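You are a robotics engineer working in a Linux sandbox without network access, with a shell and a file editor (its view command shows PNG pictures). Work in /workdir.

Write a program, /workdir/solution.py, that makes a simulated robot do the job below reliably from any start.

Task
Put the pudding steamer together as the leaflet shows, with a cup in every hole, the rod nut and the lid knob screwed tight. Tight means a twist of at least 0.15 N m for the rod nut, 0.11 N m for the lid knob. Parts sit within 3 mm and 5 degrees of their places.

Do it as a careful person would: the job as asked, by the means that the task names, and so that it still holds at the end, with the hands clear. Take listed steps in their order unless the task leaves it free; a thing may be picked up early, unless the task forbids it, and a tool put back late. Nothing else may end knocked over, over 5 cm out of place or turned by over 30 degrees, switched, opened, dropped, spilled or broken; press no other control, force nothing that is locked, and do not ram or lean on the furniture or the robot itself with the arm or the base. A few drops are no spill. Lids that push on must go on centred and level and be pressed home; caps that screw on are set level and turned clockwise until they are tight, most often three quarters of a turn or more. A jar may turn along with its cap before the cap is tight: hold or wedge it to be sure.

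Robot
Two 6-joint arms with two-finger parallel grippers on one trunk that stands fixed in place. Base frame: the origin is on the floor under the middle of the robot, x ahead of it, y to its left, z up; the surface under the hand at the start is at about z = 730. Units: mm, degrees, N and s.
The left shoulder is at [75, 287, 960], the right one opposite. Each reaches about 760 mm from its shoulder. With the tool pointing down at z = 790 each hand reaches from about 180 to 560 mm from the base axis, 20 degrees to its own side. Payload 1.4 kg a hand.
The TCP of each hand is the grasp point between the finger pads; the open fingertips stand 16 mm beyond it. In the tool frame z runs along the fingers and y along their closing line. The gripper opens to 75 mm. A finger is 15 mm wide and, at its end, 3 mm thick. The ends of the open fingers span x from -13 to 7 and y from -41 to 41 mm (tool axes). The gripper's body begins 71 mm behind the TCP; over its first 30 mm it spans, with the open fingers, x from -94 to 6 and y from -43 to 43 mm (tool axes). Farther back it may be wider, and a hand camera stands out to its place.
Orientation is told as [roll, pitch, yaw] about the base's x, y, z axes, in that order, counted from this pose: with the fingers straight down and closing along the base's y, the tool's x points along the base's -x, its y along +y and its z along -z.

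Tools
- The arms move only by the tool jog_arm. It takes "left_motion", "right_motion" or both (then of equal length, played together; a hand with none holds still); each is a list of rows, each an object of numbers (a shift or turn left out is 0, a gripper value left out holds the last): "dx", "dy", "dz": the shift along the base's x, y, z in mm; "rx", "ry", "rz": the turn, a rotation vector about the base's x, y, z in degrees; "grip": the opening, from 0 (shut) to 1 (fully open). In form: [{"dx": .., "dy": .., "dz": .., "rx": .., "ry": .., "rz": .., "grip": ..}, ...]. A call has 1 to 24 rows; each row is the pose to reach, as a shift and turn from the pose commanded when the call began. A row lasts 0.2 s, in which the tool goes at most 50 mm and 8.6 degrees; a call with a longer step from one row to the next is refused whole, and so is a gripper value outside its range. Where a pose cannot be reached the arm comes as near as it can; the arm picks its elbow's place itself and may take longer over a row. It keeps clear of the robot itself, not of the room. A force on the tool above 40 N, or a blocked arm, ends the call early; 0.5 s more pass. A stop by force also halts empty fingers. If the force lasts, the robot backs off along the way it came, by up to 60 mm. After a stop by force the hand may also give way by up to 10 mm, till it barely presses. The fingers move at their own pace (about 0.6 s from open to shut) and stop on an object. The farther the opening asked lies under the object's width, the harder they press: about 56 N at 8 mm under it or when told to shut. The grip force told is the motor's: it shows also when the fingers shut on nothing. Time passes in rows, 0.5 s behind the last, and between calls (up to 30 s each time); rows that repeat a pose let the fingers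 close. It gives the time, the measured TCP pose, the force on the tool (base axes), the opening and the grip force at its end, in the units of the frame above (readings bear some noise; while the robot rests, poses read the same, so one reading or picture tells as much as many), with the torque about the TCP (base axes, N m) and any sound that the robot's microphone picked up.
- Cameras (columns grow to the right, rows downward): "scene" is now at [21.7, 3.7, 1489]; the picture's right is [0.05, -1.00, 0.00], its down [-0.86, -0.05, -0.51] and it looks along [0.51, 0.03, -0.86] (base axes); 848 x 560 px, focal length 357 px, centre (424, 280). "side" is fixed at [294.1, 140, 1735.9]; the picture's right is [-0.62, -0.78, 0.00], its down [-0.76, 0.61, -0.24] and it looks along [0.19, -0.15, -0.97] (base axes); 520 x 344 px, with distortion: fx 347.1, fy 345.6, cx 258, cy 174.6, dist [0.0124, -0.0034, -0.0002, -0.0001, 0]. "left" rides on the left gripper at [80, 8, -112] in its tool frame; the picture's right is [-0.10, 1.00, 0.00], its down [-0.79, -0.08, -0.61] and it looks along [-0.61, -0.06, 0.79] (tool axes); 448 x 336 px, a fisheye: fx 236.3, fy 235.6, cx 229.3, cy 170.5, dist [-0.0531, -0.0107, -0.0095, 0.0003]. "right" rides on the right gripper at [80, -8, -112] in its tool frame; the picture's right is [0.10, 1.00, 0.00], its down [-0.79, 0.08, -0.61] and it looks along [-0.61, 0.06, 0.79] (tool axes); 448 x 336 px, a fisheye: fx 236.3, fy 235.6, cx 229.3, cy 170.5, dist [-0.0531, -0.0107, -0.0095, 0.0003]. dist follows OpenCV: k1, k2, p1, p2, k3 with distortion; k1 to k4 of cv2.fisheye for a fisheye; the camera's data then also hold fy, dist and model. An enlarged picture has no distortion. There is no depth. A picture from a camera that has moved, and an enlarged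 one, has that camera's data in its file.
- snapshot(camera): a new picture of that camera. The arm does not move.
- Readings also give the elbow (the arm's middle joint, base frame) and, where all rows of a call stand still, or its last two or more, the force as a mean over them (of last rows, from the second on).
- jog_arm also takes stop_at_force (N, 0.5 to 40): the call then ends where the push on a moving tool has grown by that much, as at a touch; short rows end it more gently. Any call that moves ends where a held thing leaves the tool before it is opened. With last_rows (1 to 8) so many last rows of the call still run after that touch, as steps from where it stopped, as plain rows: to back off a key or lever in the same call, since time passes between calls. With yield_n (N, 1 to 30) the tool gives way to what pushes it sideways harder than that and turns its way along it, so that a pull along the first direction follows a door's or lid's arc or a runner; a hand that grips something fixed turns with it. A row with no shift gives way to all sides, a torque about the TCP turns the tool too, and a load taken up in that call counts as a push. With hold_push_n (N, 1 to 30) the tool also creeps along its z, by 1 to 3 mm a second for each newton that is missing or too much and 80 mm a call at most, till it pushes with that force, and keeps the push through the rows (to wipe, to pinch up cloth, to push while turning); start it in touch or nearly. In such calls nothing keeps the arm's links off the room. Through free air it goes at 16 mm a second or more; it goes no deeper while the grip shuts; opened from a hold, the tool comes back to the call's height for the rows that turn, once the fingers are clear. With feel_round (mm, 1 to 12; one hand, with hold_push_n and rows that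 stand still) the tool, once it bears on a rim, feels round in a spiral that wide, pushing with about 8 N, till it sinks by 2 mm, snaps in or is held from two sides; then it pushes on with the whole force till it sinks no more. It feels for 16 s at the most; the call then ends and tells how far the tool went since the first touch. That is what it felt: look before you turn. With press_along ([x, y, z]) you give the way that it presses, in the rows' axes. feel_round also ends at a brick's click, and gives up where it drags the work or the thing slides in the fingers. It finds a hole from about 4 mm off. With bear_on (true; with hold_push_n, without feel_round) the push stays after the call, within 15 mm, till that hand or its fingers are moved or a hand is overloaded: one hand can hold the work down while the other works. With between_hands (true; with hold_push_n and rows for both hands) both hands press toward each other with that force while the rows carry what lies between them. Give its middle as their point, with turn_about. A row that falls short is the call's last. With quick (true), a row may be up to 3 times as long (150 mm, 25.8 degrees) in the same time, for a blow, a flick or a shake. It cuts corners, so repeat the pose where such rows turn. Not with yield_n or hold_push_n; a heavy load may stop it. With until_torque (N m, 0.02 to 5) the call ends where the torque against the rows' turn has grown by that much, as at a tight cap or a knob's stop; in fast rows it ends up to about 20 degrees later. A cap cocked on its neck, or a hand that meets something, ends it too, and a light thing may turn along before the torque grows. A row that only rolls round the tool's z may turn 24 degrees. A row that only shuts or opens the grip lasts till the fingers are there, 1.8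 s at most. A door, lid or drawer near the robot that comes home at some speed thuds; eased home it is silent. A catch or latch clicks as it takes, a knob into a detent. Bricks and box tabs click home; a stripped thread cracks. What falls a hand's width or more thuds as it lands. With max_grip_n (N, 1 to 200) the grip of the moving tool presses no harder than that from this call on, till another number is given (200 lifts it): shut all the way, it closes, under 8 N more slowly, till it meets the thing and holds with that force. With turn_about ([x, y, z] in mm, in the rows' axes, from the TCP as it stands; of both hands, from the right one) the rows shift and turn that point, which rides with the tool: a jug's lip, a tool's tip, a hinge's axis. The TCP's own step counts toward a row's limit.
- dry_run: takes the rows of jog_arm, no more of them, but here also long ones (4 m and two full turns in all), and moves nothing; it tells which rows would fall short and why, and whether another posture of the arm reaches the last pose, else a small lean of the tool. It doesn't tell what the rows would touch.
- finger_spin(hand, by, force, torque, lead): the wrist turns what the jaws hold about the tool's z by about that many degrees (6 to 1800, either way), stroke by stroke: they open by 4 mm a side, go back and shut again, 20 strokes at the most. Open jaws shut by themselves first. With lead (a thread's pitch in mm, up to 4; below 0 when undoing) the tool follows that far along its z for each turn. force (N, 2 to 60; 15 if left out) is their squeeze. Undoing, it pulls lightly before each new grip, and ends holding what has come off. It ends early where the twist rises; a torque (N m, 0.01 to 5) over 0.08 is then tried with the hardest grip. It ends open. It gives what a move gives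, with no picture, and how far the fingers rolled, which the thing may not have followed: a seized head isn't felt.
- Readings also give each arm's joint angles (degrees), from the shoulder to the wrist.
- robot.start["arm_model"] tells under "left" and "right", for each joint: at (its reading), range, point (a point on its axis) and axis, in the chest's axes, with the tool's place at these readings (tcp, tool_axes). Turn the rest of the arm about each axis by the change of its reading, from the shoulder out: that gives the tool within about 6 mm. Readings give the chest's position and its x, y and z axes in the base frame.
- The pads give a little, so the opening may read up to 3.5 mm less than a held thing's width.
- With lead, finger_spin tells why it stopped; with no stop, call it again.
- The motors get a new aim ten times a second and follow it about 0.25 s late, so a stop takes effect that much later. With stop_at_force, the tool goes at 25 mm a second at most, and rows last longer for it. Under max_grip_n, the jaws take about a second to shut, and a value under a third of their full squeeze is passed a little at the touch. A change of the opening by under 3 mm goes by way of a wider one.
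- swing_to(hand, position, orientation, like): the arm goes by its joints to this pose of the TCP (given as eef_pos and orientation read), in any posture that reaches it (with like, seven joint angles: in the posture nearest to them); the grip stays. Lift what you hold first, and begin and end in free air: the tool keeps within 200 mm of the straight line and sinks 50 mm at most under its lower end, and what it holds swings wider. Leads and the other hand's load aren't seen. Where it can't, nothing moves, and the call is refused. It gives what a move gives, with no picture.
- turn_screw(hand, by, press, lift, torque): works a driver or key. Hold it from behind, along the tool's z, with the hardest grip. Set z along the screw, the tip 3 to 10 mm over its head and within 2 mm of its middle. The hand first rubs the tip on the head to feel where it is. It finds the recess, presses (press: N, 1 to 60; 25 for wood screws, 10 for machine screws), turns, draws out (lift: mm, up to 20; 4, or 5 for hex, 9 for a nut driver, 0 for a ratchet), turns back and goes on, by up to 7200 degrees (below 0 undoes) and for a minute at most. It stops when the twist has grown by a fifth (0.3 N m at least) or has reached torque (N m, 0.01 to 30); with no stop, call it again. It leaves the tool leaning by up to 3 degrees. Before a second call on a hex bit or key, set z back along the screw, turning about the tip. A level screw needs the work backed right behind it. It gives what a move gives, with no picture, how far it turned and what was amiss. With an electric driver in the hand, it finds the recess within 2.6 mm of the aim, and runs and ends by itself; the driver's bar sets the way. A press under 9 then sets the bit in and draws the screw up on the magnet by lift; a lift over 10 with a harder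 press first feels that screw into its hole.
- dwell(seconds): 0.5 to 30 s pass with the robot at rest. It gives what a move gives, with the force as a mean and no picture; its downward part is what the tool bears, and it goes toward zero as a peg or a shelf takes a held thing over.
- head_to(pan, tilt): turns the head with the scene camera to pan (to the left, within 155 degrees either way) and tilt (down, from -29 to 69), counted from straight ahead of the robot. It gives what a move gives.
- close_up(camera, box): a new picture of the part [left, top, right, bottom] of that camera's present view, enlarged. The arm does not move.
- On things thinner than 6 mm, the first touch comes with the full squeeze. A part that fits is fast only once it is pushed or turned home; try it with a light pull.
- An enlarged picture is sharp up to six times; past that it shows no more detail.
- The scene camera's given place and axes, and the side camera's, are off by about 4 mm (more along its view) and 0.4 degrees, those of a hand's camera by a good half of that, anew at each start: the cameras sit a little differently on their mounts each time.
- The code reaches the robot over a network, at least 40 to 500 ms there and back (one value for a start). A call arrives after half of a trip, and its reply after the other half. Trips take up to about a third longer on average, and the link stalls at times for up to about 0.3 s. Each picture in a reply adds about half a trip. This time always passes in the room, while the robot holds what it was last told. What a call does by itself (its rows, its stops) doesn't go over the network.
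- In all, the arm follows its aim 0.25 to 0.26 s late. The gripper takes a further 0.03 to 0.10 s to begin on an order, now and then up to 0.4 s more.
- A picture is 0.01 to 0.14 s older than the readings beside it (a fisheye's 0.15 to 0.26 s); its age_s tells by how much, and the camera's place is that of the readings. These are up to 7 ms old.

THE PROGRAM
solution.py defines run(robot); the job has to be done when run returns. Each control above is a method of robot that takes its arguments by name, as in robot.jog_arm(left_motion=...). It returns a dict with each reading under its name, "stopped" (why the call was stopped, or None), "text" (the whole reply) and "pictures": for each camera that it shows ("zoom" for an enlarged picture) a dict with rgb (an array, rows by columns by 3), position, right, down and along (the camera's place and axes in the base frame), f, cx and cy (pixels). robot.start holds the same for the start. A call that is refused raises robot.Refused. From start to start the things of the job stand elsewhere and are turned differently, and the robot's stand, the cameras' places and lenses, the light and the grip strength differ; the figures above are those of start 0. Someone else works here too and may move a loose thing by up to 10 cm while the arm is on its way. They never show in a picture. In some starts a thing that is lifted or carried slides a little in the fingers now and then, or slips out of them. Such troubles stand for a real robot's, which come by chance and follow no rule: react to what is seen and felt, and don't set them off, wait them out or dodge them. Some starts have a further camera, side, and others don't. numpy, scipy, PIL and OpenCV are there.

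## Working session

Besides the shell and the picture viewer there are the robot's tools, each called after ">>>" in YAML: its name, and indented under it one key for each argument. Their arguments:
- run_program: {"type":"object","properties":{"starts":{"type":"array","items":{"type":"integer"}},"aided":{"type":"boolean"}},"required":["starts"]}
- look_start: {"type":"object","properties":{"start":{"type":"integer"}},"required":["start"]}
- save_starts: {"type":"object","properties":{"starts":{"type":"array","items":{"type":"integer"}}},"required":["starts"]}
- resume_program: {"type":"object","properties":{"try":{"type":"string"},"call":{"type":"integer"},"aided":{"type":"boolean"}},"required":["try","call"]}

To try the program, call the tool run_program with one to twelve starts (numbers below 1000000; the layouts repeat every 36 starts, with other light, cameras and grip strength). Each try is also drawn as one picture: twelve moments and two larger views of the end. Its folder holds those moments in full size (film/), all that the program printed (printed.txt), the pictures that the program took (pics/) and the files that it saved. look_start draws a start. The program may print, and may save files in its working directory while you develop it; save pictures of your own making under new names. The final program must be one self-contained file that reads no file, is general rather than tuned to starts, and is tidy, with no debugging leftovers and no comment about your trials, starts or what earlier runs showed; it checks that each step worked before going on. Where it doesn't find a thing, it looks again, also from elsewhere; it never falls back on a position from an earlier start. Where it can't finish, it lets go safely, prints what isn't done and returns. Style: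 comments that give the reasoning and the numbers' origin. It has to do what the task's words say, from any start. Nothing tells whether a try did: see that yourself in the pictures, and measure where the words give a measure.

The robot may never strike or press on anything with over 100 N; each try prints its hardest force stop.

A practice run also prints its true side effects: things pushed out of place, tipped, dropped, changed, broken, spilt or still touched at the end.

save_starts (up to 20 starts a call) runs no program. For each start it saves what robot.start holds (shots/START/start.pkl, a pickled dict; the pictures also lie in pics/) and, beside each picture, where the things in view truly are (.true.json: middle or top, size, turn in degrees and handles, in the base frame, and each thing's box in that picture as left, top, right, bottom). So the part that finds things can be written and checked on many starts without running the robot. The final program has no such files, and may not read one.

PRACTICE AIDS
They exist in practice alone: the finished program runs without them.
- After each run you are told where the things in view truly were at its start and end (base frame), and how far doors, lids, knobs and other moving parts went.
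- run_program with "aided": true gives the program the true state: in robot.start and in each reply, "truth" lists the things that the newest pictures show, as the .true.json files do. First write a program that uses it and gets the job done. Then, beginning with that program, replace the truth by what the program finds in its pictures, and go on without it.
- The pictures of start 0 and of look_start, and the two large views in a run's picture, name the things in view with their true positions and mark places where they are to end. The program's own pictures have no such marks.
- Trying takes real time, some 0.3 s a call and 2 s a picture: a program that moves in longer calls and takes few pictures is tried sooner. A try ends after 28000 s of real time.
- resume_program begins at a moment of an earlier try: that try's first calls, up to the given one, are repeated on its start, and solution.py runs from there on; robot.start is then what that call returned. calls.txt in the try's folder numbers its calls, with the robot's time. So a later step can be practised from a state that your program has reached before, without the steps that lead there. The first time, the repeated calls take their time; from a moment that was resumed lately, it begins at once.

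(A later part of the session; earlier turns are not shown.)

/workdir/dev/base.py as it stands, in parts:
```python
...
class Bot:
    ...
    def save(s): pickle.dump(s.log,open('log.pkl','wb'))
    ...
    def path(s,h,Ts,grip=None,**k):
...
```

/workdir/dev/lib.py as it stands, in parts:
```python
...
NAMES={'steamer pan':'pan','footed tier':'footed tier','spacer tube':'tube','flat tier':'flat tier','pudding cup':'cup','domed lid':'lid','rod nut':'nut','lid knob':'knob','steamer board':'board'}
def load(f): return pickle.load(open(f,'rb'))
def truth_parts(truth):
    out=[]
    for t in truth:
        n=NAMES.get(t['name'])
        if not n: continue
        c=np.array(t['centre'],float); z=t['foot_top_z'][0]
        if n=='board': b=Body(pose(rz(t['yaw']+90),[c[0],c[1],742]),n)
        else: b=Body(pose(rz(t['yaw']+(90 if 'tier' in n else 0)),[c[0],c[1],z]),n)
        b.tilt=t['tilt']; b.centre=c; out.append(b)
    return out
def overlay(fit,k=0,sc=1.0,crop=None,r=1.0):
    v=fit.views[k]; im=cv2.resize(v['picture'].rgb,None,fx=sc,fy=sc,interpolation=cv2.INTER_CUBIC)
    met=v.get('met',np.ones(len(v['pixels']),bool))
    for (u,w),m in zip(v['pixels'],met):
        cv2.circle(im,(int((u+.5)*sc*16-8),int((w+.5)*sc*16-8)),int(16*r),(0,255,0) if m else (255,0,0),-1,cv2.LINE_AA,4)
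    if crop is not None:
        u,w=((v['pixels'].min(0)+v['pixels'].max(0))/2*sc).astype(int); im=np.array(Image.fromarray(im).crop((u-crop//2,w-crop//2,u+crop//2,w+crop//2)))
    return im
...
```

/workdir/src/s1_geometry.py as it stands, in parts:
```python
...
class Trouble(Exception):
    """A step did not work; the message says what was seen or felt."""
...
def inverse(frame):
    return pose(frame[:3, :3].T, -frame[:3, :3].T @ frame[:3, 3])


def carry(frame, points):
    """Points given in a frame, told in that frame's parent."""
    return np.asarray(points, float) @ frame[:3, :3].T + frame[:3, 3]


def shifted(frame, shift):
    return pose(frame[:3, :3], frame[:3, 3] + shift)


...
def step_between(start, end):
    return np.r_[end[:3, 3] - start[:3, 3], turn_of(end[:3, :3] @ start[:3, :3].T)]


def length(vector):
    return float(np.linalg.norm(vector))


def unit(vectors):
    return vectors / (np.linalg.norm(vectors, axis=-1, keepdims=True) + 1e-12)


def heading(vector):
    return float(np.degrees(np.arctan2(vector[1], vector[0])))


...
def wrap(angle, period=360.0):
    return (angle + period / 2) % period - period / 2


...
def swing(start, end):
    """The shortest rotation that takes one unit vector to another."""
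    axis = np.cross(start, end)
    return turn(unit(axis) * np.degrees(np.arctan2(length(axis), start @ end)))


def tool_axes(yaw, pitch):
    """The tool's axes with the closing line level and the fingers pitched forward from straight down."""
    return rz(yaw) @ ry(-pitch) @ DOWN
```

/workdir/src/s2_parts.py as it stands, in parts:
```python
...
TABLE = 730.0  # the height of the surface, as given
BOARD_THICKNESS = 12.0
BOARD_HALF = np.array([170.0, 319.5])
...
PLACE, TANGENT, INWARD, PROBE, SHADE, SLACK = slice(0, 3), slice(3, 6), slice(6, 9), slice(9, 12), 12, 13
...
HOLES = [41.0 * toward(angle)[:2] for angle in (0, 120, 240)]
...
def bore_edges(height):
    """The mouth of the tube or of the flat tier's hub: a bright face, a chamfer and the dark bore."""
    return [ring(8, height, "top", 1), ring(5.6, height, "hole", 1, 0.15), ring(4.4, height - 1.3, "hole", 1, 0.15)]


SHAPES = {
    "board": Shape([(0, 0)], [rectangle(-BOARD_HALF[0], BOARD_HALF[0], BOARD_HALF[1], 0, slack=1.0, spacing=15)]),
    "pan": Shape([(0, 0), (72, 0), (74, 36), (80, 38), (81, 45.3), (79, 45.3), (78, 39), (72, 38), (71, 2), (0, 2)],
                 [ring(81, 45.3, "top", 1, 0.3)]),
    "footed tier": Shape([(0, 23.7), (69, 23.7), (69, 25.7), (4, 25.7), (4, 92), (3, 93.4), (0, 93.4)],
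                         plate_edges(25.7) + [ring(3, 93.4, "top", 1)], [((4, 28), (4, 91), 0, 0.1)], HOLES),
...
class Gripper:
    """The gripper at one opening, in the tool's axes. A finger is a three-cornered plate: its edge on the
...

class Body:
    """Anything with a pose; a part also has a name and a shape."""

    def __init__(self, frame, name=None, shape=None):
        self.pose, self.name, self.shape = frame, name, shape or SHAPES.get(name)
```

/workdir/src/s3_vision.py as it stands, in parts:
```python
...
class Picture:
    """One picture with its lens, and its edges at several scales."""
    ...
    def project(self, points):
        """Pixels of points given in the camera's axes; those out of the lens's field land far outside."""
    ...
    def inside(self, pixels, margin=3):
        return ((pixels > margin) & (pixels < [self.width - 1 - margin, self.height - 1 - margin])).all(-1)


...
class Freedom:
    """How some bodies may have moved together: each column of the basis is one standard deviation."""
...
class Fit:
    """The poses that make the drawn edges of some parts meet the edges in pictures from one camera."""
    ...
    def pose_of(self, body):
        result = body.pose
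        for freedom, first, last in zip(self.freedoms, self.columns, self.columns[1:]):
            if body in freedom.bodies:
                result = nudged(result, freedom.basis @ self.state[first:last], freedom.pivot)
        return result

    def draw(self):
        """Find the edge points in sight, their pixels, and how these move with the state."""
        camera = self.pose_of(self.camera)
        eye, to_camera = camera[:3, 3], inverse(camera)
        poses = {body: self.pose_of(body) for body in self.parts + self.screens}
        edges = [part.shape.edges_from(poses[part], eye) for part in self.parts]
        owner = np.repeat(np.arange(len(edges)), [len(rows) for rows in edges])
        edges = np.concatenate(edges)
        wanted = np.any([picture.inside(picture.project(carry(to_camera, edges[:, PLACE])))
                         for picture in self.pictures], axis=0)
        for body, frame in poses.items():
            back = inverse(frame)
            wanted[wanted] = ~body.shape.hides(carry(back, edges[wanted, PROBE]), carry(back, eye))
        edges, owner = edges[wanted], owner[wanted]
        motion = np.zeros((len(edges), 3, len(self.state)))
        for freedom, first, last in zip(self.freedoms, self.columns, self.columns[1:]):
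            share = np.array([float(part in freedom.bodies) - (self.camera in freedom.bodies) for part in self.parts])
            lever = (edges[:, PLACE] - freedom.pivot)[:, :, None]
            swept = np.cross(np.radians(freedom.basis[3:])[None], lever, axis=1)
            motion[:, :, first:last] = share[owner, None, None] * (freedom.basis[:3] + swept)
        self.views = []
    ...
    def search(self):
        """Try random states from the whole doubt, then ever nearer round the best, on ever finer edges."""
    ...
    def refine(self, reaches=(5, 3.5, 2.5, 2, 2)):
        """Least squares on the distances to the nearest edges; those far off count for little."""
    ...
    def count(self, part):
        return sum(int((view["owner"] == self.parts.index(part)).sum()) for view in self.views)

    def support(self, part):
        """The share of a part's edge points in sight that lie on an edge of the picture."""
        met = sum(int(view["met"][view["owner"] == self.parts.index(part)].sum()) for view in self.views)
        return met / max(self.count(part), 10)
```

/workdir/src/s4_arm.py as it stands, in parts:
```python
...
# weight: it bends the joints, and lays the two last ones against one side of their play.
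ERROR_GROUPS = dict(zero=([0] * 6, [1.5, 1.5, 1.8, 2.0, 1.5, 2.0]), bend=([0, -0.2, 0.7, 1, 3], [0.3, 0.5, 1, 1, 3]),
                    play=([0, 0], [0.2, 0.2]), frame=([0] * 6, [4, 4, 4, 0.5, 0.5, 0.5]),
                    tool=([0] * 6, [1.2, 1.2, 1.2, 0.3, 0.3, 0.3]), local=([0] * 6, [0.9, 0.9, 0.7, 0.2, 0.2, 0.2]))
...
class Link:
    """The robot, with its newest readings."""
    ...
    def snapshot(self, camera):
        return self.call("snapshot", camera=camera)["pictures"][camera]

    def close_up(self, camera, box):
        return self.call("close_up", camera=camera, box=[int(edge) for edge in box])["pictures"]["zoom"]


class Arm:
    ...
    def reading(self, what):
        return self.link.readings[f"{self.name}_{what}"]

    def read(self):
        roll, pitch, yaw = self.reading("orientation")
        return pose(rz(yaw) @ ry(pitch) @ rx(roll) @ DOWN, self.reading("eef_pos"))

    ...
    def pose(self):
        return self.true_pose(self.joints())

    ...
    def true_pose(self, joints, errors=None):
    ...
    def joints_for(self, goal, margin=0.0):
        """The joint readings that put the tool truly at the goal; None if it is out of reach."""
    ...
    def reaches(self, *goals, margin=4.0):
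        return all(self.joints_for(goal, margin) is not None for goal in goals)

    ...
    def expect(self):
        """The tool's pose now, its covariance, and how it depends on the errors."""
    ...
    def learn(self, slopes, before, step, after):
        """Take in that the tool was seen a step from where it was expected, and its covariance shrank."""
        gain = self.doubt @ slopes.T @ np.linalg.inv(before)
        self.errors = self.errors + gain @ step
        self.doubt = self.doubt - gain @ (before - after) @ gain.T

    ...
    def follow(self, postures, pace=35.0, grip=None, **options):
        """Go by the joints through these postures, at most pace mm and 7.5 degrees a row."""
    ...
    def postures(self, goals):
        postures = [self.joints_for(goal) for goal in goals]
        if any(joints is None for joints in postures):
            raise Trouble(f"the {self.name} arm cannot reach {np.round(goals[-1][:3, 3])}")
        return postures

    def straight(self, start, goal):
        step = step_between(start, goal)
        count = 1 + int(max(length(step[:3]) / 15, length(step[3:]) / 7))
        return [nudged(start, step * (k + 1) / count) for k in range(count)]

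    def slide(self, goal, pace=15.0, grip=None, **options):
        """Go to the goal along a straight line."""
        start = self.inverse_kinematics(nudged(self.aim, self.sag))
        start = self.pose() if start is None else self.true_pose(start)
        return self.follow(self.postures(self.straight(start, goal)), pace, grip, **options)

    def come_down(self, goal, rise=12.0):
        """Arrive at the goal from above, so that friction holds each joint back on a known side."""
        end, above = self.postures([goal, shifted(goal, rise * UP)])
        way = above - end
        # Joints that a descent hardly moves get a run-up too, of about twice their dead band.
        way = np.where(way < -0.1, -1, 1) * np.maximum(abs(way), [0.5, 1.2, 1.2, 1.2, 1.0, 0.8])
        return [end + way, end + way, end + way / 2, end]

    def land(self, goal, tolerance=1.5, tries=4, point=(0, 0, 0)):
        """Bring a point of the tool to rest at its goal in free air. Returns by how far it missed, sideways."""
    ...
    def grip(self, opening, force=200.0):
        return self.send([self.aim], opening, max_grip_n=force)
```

```bash
cd /workdir/src; python3 - <<'EOF'
s=open('s4_arm.py').read()
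s=s.replace("zero=([0] * 6, [1.5, 1.5, 1.8, 2.0, 1.5, 2.0])","zero=([0, 0, 1, 0, 0, 0], [1.5, 1.5, 1.8, 2.2, 1.5, 2.2])").replace("frame=([0] * 6, [4, 4, 4, 0.5, 0.5, 0.5])","frame=([2, 0, 0, 0, -0.8, 0], [5, 5, 4, 0.4, 0.4, 0.5])")
open('s4_arm.py','w').write(s)
s=open('s2_parts.py').read()
s=s.replace('''        self.pose, self.name, self.shape = frame, name, shape or SHAPES.get(name)
''','''        self.pose, self.name, self.shape = frame, name, shape or SHAPES.get(name)
        self.doubt = KNOWN  # standard deviations of the pose: three shifts and three turns, in the base's axes

    def place(self, height=0.0):
        """The point on its axis at this height."""
        return carry(self.pose, height * UP)

    def middle(self):
        return self.place(self.shape.height / 2)
''').replace('''class Body:''','''KNOWN = np.array([0.4, 0.4, 0.2, 0.15, 0.15, 0.3])  # the doubt in the pose of a part at rest that has been seen well


class Body:''')
open('s2_parts.py','w').write(s)
EOF
cat > s6_hands.py <<'EOF'
# ======================================================================================
# Picking parts up and putting them down, with a look before each touch and one after it.
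# ======================================================================================

PINCH = np.array([1.0, 0.0, 9.0])  # the middle of the pads' ends, in the tool's axes; they reach 8 mm deeper

# Where each part is pinched: the height on its axis, its width there, and the squeeze in N. The fingertips
# stay 1 to 2 mm above the plate under the flat tier's hub, the dome under the lid's stud, and the plate
# round a cup that sits in its hole.
GRASPS = {"footed tier": (76, 8, 200), "cup": (30, 50, 15), "tube": (27, 16, 20), "flat tier": (12, 16, 200),
          "nut": (12, 24.5, 25), "lid": (96.5, 6, 200), "knob": (18, 32, 25)}
TRAVEL_HEIGHT = TABLE + 175  # the TCP is then over 40 mm above the rod and the lid's stud


class Hands:
    def __init__(self, link, scene):
        self.link, self.scene = link, scene
        self.arms = [Arm(link, name) for name in ("left", "right")]

    # ---- looking ----

    def pictures(self, arm, focus=None):
        """A picture of the hand's camera and, if points are given, an enlarged one that holds them."""
        pictures = [Picture(self.link.snapshot(arm.name))]
        if focus is not None:
            pixels = pictures[0].project(carry(inverse(arm.pose() @ arm.mount), focus))
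            pixels = pixels[pictures[0].inside(pixels, -40)]
            if len(pixels):
                half = np.clip(np.ptp(pixels, axis=0).max() / 2 + 12, 38, 130)
                middle = np.clip((pixels.min(0) + pixels.max(0)) / 2, half, [447 - half, 335 - half])
                pictures.append(Picture(self.link.close_up(arm.name, np.r_[middle - half, middle + half])))
        return pictures

    def find_fingers(self, arm):
        """Measure where the camera sits from the fingers' outline: its given place is off by 2 to 4 mm."""
        tips = carry(arm.pose(), [[5, -50, 16], [5, 50, 16], [5, 0, -25]])
        camera, fingers = Body(arm.mount), Body(np.eye(4), shape=Gripper(arm.opening()))
        fit = Fit(self.pictures(arm, tips), camera, [fingers], [Freedom([camera], [3, 3, 3, 0.25, 0.25, 0.25])])
        fit.search().refine()
        self.note("fingers", fit, arm)
        if fit.support(fingers) > 0.5:
            arm.mount = fit.pose_of(camera)
        return fit.support(fingers) > 0.5

    def locate(self, arm, pictures, group=(), spread=2.0):
        """Fit the camera to all known parts; those of the group may have slid together. Returns the fit."""
        tool, before, slopes = arm.expect()
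        camera = Body(tool @ arm.mount)
        screens = [Body(tool, shape=Gripper(arm.opening()))]
        if arm.held:
            screens.append(Body(tool @ arm.held.pose, arm.held.name))
        parts = self.scene.resting()
        root = np.linalg.cholesky(before)
        freedoms = [Freedom([camera] + screens, root, tool[:3, 3])]
        freedoms += [Freedom([part], part.doubt, part.middle()) for part in parts]
        if group:
            freedoms.append(Freedom(list(group), [spread, spread, 0, 0, 0, spread / 2]))
        fit = Fit(pictures, camera, parts, freedoms, screens).search().refine()
        self.note("locate", fit, arm)
        if sum(fit.count(part) for part in parts if fit.support(part) > 0.5) >= 40:
            arm.learn(slopes, before, root @ fit.state[:6], root @ fit.spread[:6, :6] @ root.T)
            for part, frame in [(part, fit.pose_of(part)) for part in group]:
                part.pose = frame
        return fit

    def inspect_held(self, arm, pictures, doubt=(2, 0.7, 2, 1.5, 3, 1.5)):
        """Fit the pose of the held part in the tool's axes. Returns how well it was seen."""
        freedom = Freedom([arm.held], doubt, PINCH)
        fit = Fit(pictures, Body(arm.mount), [arm.held], [freedom], [Body(np.eye(4), shape=Gripper(arm.opening()))])
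        fit.search().refine()
        self.note("held", fit, arm)
        if fit.support(arm.held) > 0.4:
            arm.held.pose = fit.pose_of(arm.held)
        return fit.support(arm.held)

    def note(self, what, fit, arm):
        pass

    # ---- planning ----

    def clearance(self, tool, opening, rises=(0, 12, 30), spare=()):
        """The least distance of the gripper from the table and the parts on its way down to this pose."""
        points = np.concatenate([carry(tool, Gripper(opening).points()) + rise * UP for rise in rises])
        return self.scene.distance(points, spare)

    @staticmethod
    def grasp(frame, name, yaw, pitch):
        """The tool's pose on a part; yaw and pitch are those it will have once the part stands upright."""
        axes = swing(UP, frame[:3, 2]) @ tool_axes(yaw, pitch)
        return pose(axes, carry(frame, GRASPS[name][0] * UP) - axes @ PINCH)

    @staticmethod
    def opening_for(name):
        return min(GRASPS[name][1] + 16, 66)

    def deliveries(self, arm, name, hold, place, rise, yaws=None):
        """Poses of a part, upright at the place, that the arm can bring it to; each with its cost."""
        found = []
        outward = heading(place - arm.shoulder)
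        tool_yaw = heading(inverse(hold)[:3, 1]) - 90  # of the tool, when the part's own yaw is zero
        for yaw in outward - tool_yaw + np.arange(-90, 91, 15) if yaws is None else yaws:
            seat = pose(rz(yaw), place)
            tool, aside = seat @ inverse(hold), abs(wrap(yaw + tool_yaw - outward))
            if aside < 100 and arm.reaches(tool, shifted(tool, (rise + 15) * UP)):
                room = self.clearance(tool, self.opening_for(name) - 4)
                if room > 0:
                    found.append((aside / 30 + 2 * max(0, 5 - room), yaw))
        return sorted(found)

    def plan(self, part, place, rise, yaws=None, pitches=range(10, 46, 5), arms=None):
        """The best arm and grasp to take a part to a place: (cost, arm, yaw, pitch), or None."""
        options = []
        for arm, pitch, aside in itertools.product(arms or self.arms, pitches, range(-90, 91, 15)):
            yaw = heading(part.place() - arm.shoulder) + aside
            cost = abs(pitch - 12) / 8 + abs(aside) / 30 + length((part.place() - arm.shoulder)[:2]) / 200
            options.append((cost, arm, yaw, pitch))
        best = None
        for cost, arm, yaw, pitch in sorted(options, key=lambda option: option[0]):
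            if best and cost > best[0]:
                break
            tool = self.grasp(part.pose, part.name, yaw, pitch)
            if not arm.reaches(tool, shifted(tool, 45 * UP), margin=3):
                continue
            room = self.clearance(tool, self.opening_for(part.name), spare=[part])
            ends = self.deliveries(arm, part.name, inverse(tool) @ part.pose, place, rise, yaws) if room > 0 else []
            if ends:
                cost += 2 * max(0, 5 - room) + ends[0][0]
                if not best or cost < best[0]:
                    best = (cost, arm, yaw, pitch)
        return best

    # ---- moving ----

    def lifted(self, arm, tool, height):
        """The pose raised to this height, and drawn in toward the shoulder if it is out of reach there."""
        inward = unit((arm.shoulder - tool[:3, 3]) * [1, 1, 0])
        for draw in range(0, 120, 10):
            raised = shifted(tool, max(0, height - tool[2, 3]) * UP + draw * inward)
            if arm.reaches(raised, margin=1):
                return raised
        return tool

    def travel(self, arm, goal, grip=None):
        """Go up, across and down to the goal, so that the hand and what it holds pass over everything."""
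        start = arm.pose()
        hang = GRASPS[arm.held.name][0] + 15 if arm.held else 25
        height = max(self.scene.highest(start[:3, 3], goal[:3, 3], arm.held.shape.radius + 60 if arm.held else 110) + hang + 20,
                     min(start[2, 3], goal[2, 3]))
        first, last = self.lifted(arm, start, height), self.lifted(arm, goal, height)
        rising = arm.postures(arm.straight(start, first))
        falling = arm.postures(arm.straight(goal, last))[::-1]
        across = []
        for share in np.linspace(0, 1, 9)[1:-1]:
            joints = rising[-1] + share * (falling[0] - rising[-1])
            raised = arm.joints_for(self.lifted(arm, arm.true_pose(joints), height))
            across.append(joints if raised is None else raised)
        return arm.follow(rising + across + falling + arm.postures([goal]), 30.0 if arm.held else 45.0, grip)

    def park(self, arm):
        """To the arm's own side, clear of the board and of the head's view."""
        goal = pose(DOWN, [230, 430 * arm.side, 1000])
        if length(arm.pose()[:3, 3] - goal[:3, 3]) > 30:
            self.travel(arm, goal)

    def make_way(self, arm):
        for other in self.arms:
            if other is not arm:
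                self.park(other)

    # ---- picking and placing ----

    def pick(self, part, arm, yaw, pitch):
        height, width, squeeze = GRASPS[part.name]
        opening = self.opening_for(part.name)
        above = max(part.shape.height - height, 0) + 16  # the fingertips are then 8 mm over the part
        outline = carry(part.pose, part.shape.edges[::3, PLACE])
        self.make_way(arm)
        self.travel(arm, shifted(self.grasp(part.pose, part.name, yaw, pitch), (above + 12) * UP), opening)
        fit = self.locate(arm, self.pictures(arm, outline), [part])
        if fit.support(part) < 0.4:
            raise Trouble(f"the {part.name} is not where it was seen")
        tool = self.grasp(part.pose, part.name, yaw, pitch)
        arm.land(shifted(tool, above * UP), point=PINCH)
        arm.slide(tool, 8.0)
        self.locate(arm, self.pictures(arm, outline), [part], 1.0)
        tool = self.grasp(part.pose, part.name, yaw, pitch)
        self.log("at grasp", step_between(tool, arm.pose()))
        arm.grip(0, squeeze)
        self.log("gripped", arm.opening(), arm.reading("gripper_force"), step_between(tool, arm.pose()))
        if abs(arm.opening() - width) > 4.5:
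            raise Trouble(f"the fingers closed to {arm.opening():.0f} mm on the {part.name}")
        hold = inverse(arm.pose()) @ part.pose
        arm.held = Body(shifted(hold, [0, -carry(hold, height * UP)[1], 0]), part.name)  # the fingers centre it
        self.scene.lift(part)
        arm.slide(shifted(tool, 35 * UP), 8.0)
        before = arm.held.pose
        seen = self.inspect_held(arm, self.pictures(arm, carry(arm.pose() @ arm.held.pose, part.shape.edges[::3, PLACE])))
        self.log("lifted", arm.opening(), seen, step_between(before, arm.held.pose), "sag", step_between(shifted(tool, 35 * UP), arm.pose()))

    def log(self, *words):
        pass


EOF
cat > s5_scene.py <<'EOF'
class Scene:
    def __init__(self, link):
        self.link, self.board, self.parts, self.lifted = link, None, [], []

    def resting(self):
        return [self.board] + [part for part in self.parts if part not in self.lifted]

    def lift(self, part):
        self.lifted.append(part)

    def named(self, name):
        return [part for part in self.parts if part.name == name]

    def ground(self, points):
        """The height of what lies under these points: the board, the table, or nothing in front of it."""
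        local = carry(inverse(self.board.pose), points)
        on_board = (abs(local[..., :2]) < BOARD_HALF + 1).all(-1)
        return np.where(on_board, TABLE + BOARD_THICKNESS, np.where(local[..., 0] < -BOARD_HALF[0] - 70, 0, TABLE))

    def distance(self, points, spare=()):
        least = (points[:, 2] - self.ground(points)).min() + 2
        for part in self.resting()[1:]:
            if part not in spare:
                least = min(least, part.shape.distance(carry(inverse(part.pose), points)).min() + 0.0)
        return least

    def highest(self, start, end, reach):
        """The top of the highest thing within reach of the way from start to end."""
        way = np.linspace(start[:2], end[:2], 20)
        return max([TABLE + 60] + [part.middle()[2] + part.shape.height / 2 for part in self.resting()[1:]
                                   if np.linalg.norm(way - part.middle()[:2], axis=1).min() < reach + part.shape.radius])


EOF
cd ../dev; cat > aid.py <<'EOF'
from lib import *
import lib
def fmt(w):
    if isinstance(w,np.ndarray): return '['+' '.join('%.1f'%x for x in w.ravel())+']'
    if isinstance(w,(float,np.floating)): return '%.2f'%w
    return str(w)
LOG=open('log.txt','w'); N=[0]; CALLS=[0]; STATE={}
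def log(self,*words): LOG.write(f'{CALLS[0]:4d} '+' '.join(map(fmt,words))+'\n'); LOG.flush()
def note(self,what,fit,arm=None):
    N[0]+=1; name=f'{N[0]:03d}_{what}'
    log(self,name,arm.name if arm else '',*(['cam',step_between(fit.camera.pose,fit.pose_of(fit.camera))] if what!='held' else []),*[f'{(p.name or "g")[:4]}:{fit.count(p)}:{fit.support(p):.2f}' for p in fit.parts if fit.count(p)>8])
    ims=[overlay(fit,k,448/v['picture'].height,r=.9) for k,v in enumerate(fit.views)]
    if ims: Image.fromarray(np.hstack(ims)).save(name+'.jpg',quality=88)
    pickle.dump(dict(what=what,pics=[p.raw for p in fit.pictures],cam=fit.camera.pose,camfit=fit.pose_of(fit.camera),parts=[(p.name,p.pose,fit.pose_of(p),p.doubt) for p in fit.parts],screens=[(p.name,p.pose,getattr(p.shape,'half',0)) for p in fit.screens],
        freedoms=[([([fit.camera]+fit.parts+fit.screens).index(b) for b in f.bodies if b in [fit.camera]+fit.parts+fit.screens],f.basis,f.pivot) for f in fit.freedoms],truth=STATE.get('truth')),open(name+'.pkl','wb'))
Hands.log=log; Hands.note=note
_pi=Picture.__init__
def pi(self,d): _pi(self,d); self.raw=d
Picture.__init__=pi
_call=Link.call
def call(self,control,**k):
    r=_call(self,control,**k); CALLS[0]+=1
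    if r.get('truth'): STATE['truth']=r['truth']; STATE.setdefault('all',{}).update({t['name']:t for t in r['truth']})
    if r.get('stopped') or 'sound' in r.get('text','').lower() or 'hear' in r.get('text','').lower(): log(None,'!!',control,r.get('stopped'),[l for l in r['text'].split('\n') if 'sound' in l.lower() or 'hear' in l.lower()])
    return r
Link.call=call
def truth(*names): return [(t['name'],t['centre'],t['yaw'],t['tilt'],t['foot_top_z']) for t in STATE['truth'] if NAMES.get(t['name']) in names]
def aided_start(robot):
    L=Link(robot); S=Scene(L); S.board=Body(pose(place=[515,-20,742]),'board'); H=Hands(L,S)
    for a in H.arms: H.park(a)
    L.call('head_to',pan=0,tilt=55); L.snapshot('scene'); ps=truth_parts(STATE['truth'])
    S.parts=[p for p in ps if p.name!='board']; pan=S.named('pan')[0]
    bs=[p for p in ps if p.name=='board']; S.board=bs[0] if bs else Body(pose(place=pan.place()-[75,0,0]),'board')
    for a in H.arms:
        H.make_way(a); H.find_fingers(a); c=S.board.place()
        for d,yaw,pitch in (([-120,150,170],0,5),([-60,40,160],-25,25),([-120,60,130],35,20)):
            P=c+np.array(d)*[1,a.side,1]; H.travel(a,pose(tool_axes(heading(P-a.shoulder)+yaw*a.side,pitch),P)); H.locate(a,H.pictures(a))
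    return L,S,H
EOF
cat > ../solution.py <<'EOF'
import sys; sys.path.insert(0,'/workdir/dev')
from aid import *
def put(H,S,arm,part,place_fn,group,hover,entry,yaws=None,tol=1.0,press=6):
    ends=H.deliveries(arm,part.name,arm.held.pose,place_fn(),hover,yaws); yaw=ends[0][1]; log(H,'deliver',part.name,yaw,ends[0][0])
    goal=lambda h: pose(rz(yaw),place_fn()+h*UP)@inverse(arm.held.pose)
    focus=lambda h: np.r_[carry(pose(rz(yaw),place_fn()+h*UP),part.shape.edges[::3,PLACE]),carry(pose(rz(yaw),place_fn()+(entry-10)*UP),part.shape.edges[::3,PLACE]),[place_fn()+entry*UP]]
    H.travel(arm,goal(hover+12)); arm.land(goal(hover),3,2)
    for h in (hover,entry+4):
        if h!=hover: log(H,'land',arm.land(goal(h),tol,5,arm.held.place()),arm.sag)
        pics=H.pictures(arm,focus(h)); b=arm.held.pose; H.inspect_held(arm,pics); log(H,'held moved',step_between(b,arm.held.pose)); b=group[-1].pose; H.locate(arm,pics,group); log(H,'stack moved',step_between(b,group[-1].pose),'off',step_between(pose(rz(yaw),place_fn()+h*UP),arm.pose()@arm.held.pose))
    log(H,'land',arm.land(goal(entry+4),tol,5,arm.held.place()))
    arm.follow(arm.come_down(goal(entry+4))+arm.postures(arm.straight(goal(entry+4),goal(-press))),6.)
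    log(H,'down',step_between(pose(rz(yaw),place_fn()),arm.pose()@arm.held.pose),np.array(arm.reading('force')))
    pics=H.pictures(arm,focus(0)); H.inspect_held(arm,pics); H.locate(arm,pics,group); log(H,'seen down',step_between(pose(rz(yaw),place_fn()),arm.pose()@arm.held.pose),truth(part.name))
    part.pose=arm.pose()@arm.held.pose; return yaw
def release(H,S,arm,part,group):
    arm.grip(H.opening_for(part.name)-4); arm.held=None; S.lifted.remove(part); arm.slide(shifted(arm.pose(),40*UP),8.)
    part.pose=pose(rz(heading(part.pose[:3,0])),part.place()); part.doubt=np.array([1.5,1.5,1.5,1,1,2]); b=part.pose
    H.locate(arm,H.pictures(arm,carry(part.pose,part.shape.edges[::3,PLACE])),group+[part],1.); log(H,'released',step_between(b,part.pose),part.place()-group[0].place(),truth(part.name,'pan')); part.doubt=KNOWN
def head(H,S,name):
    for a in H.arms: H.park(a)
    p=Picture(H.link.snapshot('scene')); u,v=p.project(carry(inverse(p.pose),S.named('pan')[0].place(55))); d=H.link.close_up('scene',[u-70,v-46,u+70,v+46]); pickle.dump(dict(d,truth=STATE['truth']),open(f'head_{name}.pkl','wb')); Image.fromarray(d['rgb']).save(f'head_{name}.png')
def run(robot):
    L,S,H=aided_start(robot)
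    pan,foot,tube,flat,nut,lid,knob=(S.named(n)[0] for n in ('pan','footed tier','tube','flat tier','nut','lid','knob')); cups=sorted(S.named('cup'),key=lambda c:c.place()[1]); stack=[pan]
    def step(part,fn,hover,entry,yaws=None,**k):
        c,arm,yaw,pitch=H.plan(part,fn(),hover,yaws); log(H,'=====',part.name,c,arm.name,yaw,pitch)
        H.pick(part,arm,yaw,pitch); put(H,S,arm,part,fn,stack,hover,entry,yaws,**k); release(H,S,arm,part,stack); stack.append(part)
    step(foot,lambda:pan.place(2),55,20); head(H,S,'foot')
    for h in sorted(HOLES,key=lambda h:-carry(foot.pose,[*h,0])[0]): step(cups.pop(0),lambda:carry(foot.pose,[*h,25.7-19.5]),45,20,tol=2)
    head(H,S,'cups')
    step(tube,lambda:foot.place(25.7),85,68); head(H,S,'tube')
    step(flat,lambda:foot.place(65.7),50,28,heading(foot.pose[:3,0])+np.array([0,120,240])); head(H,S,'flat')
    for h in sorted(HOLES,key=lambda h:-carry(flat.pose,[*h,0])[0]): step(cups.pop(0),lambda:carry(flat.pose,[*h,2.2-19.5]),55,20,tol=2)
    head(H,S,'cups2')
    pickle.dump((S.parts,S.board,[{k:v for k,v in a.__dict__.items() if k!='link'} for a in H.arms],CALLS[0]),open('state.pkl','wb'))
EOF
sed -i 's/        poses = {body: self.pose_of(body) for body in self.parts + self.screens}/        poses = {body: self.pose_of(body) for body in self.parts + self.screens}/; s/        for body, frame in poses.items():/        for body, frame in poses.items():/' ../src/s3_vision.py
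python3 - <<'EOF'
s=open('/workdir/src/s3_vision.py').read()
s=s.replace("""            back = inverse(frame)
            wanted[wanted]""","""            if body in self.parts and isinstance(body.shape, Gripper):
                continue  # only its outline is drawn
            back = inverse(frame)
            wanted[wanted]""")
open('/workdir/src/s3_vision.py','w').write(s)
EOF
cat > tr6.py <<'EOF'
from lib import *
for p in truth_parts(load('../runs/004_start6/scene.pkl')['truth']): print(p.name,p.centre,p.tilt)
for n in range(20):
    import json
    T={t['name']:t for c in ('scene','side','left','right') for t in json.load(open(f'../shots/{n}/pics/000_{c}.true.json'))['things']}
    print(n,T['steamer pan']['centre'][:2],end='; ')
EOF
python3 tr6.py
```

```text
pan [590. -20. 765.] 0
footed tier [423. -10. 788.] 0
tube [ 491. -286.  762.] 0
flat tier [ 590. -242.  750.] 0
cup [348. 275. 758.] 0
cup [382. 182. 758.] 0
cup [382. 101. 758.] 0
cup [463. 263. 758.] 0
cup [463. 182. 758.] 0
cup [463. 101. 758.] 0
lid [595. 202. 791.] 0
nut [ 469. -150.  751.] 0
knob [ 374. -167.  756.] 0
0 [621.0, -61.0]; 1 [590.0, -70.0]; 2 [540.0, -70.0]; 3 [490.0, -70.0]; 4 [540.0, -20.0]; 5 [640.0, 30.0]; 6 [590.0, -20.0]; 7 [640.0, 30.0]; 8 [693.0, 38.0]; 9 [546.0, 38.0]; 10 [490.0, -120.0]; 11 [680.0, -17.0]; 12 [640.0, 30.0]; 13 [640.0, -20.0]; 14 [590.0, 30.0]; 15 [577.0, -65.0]; 16 [659.0, -45.0]; 17 [641.0, -126.0]; 18 [540.0, 30.0]; 19 [590.0, -70.0]; 
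```

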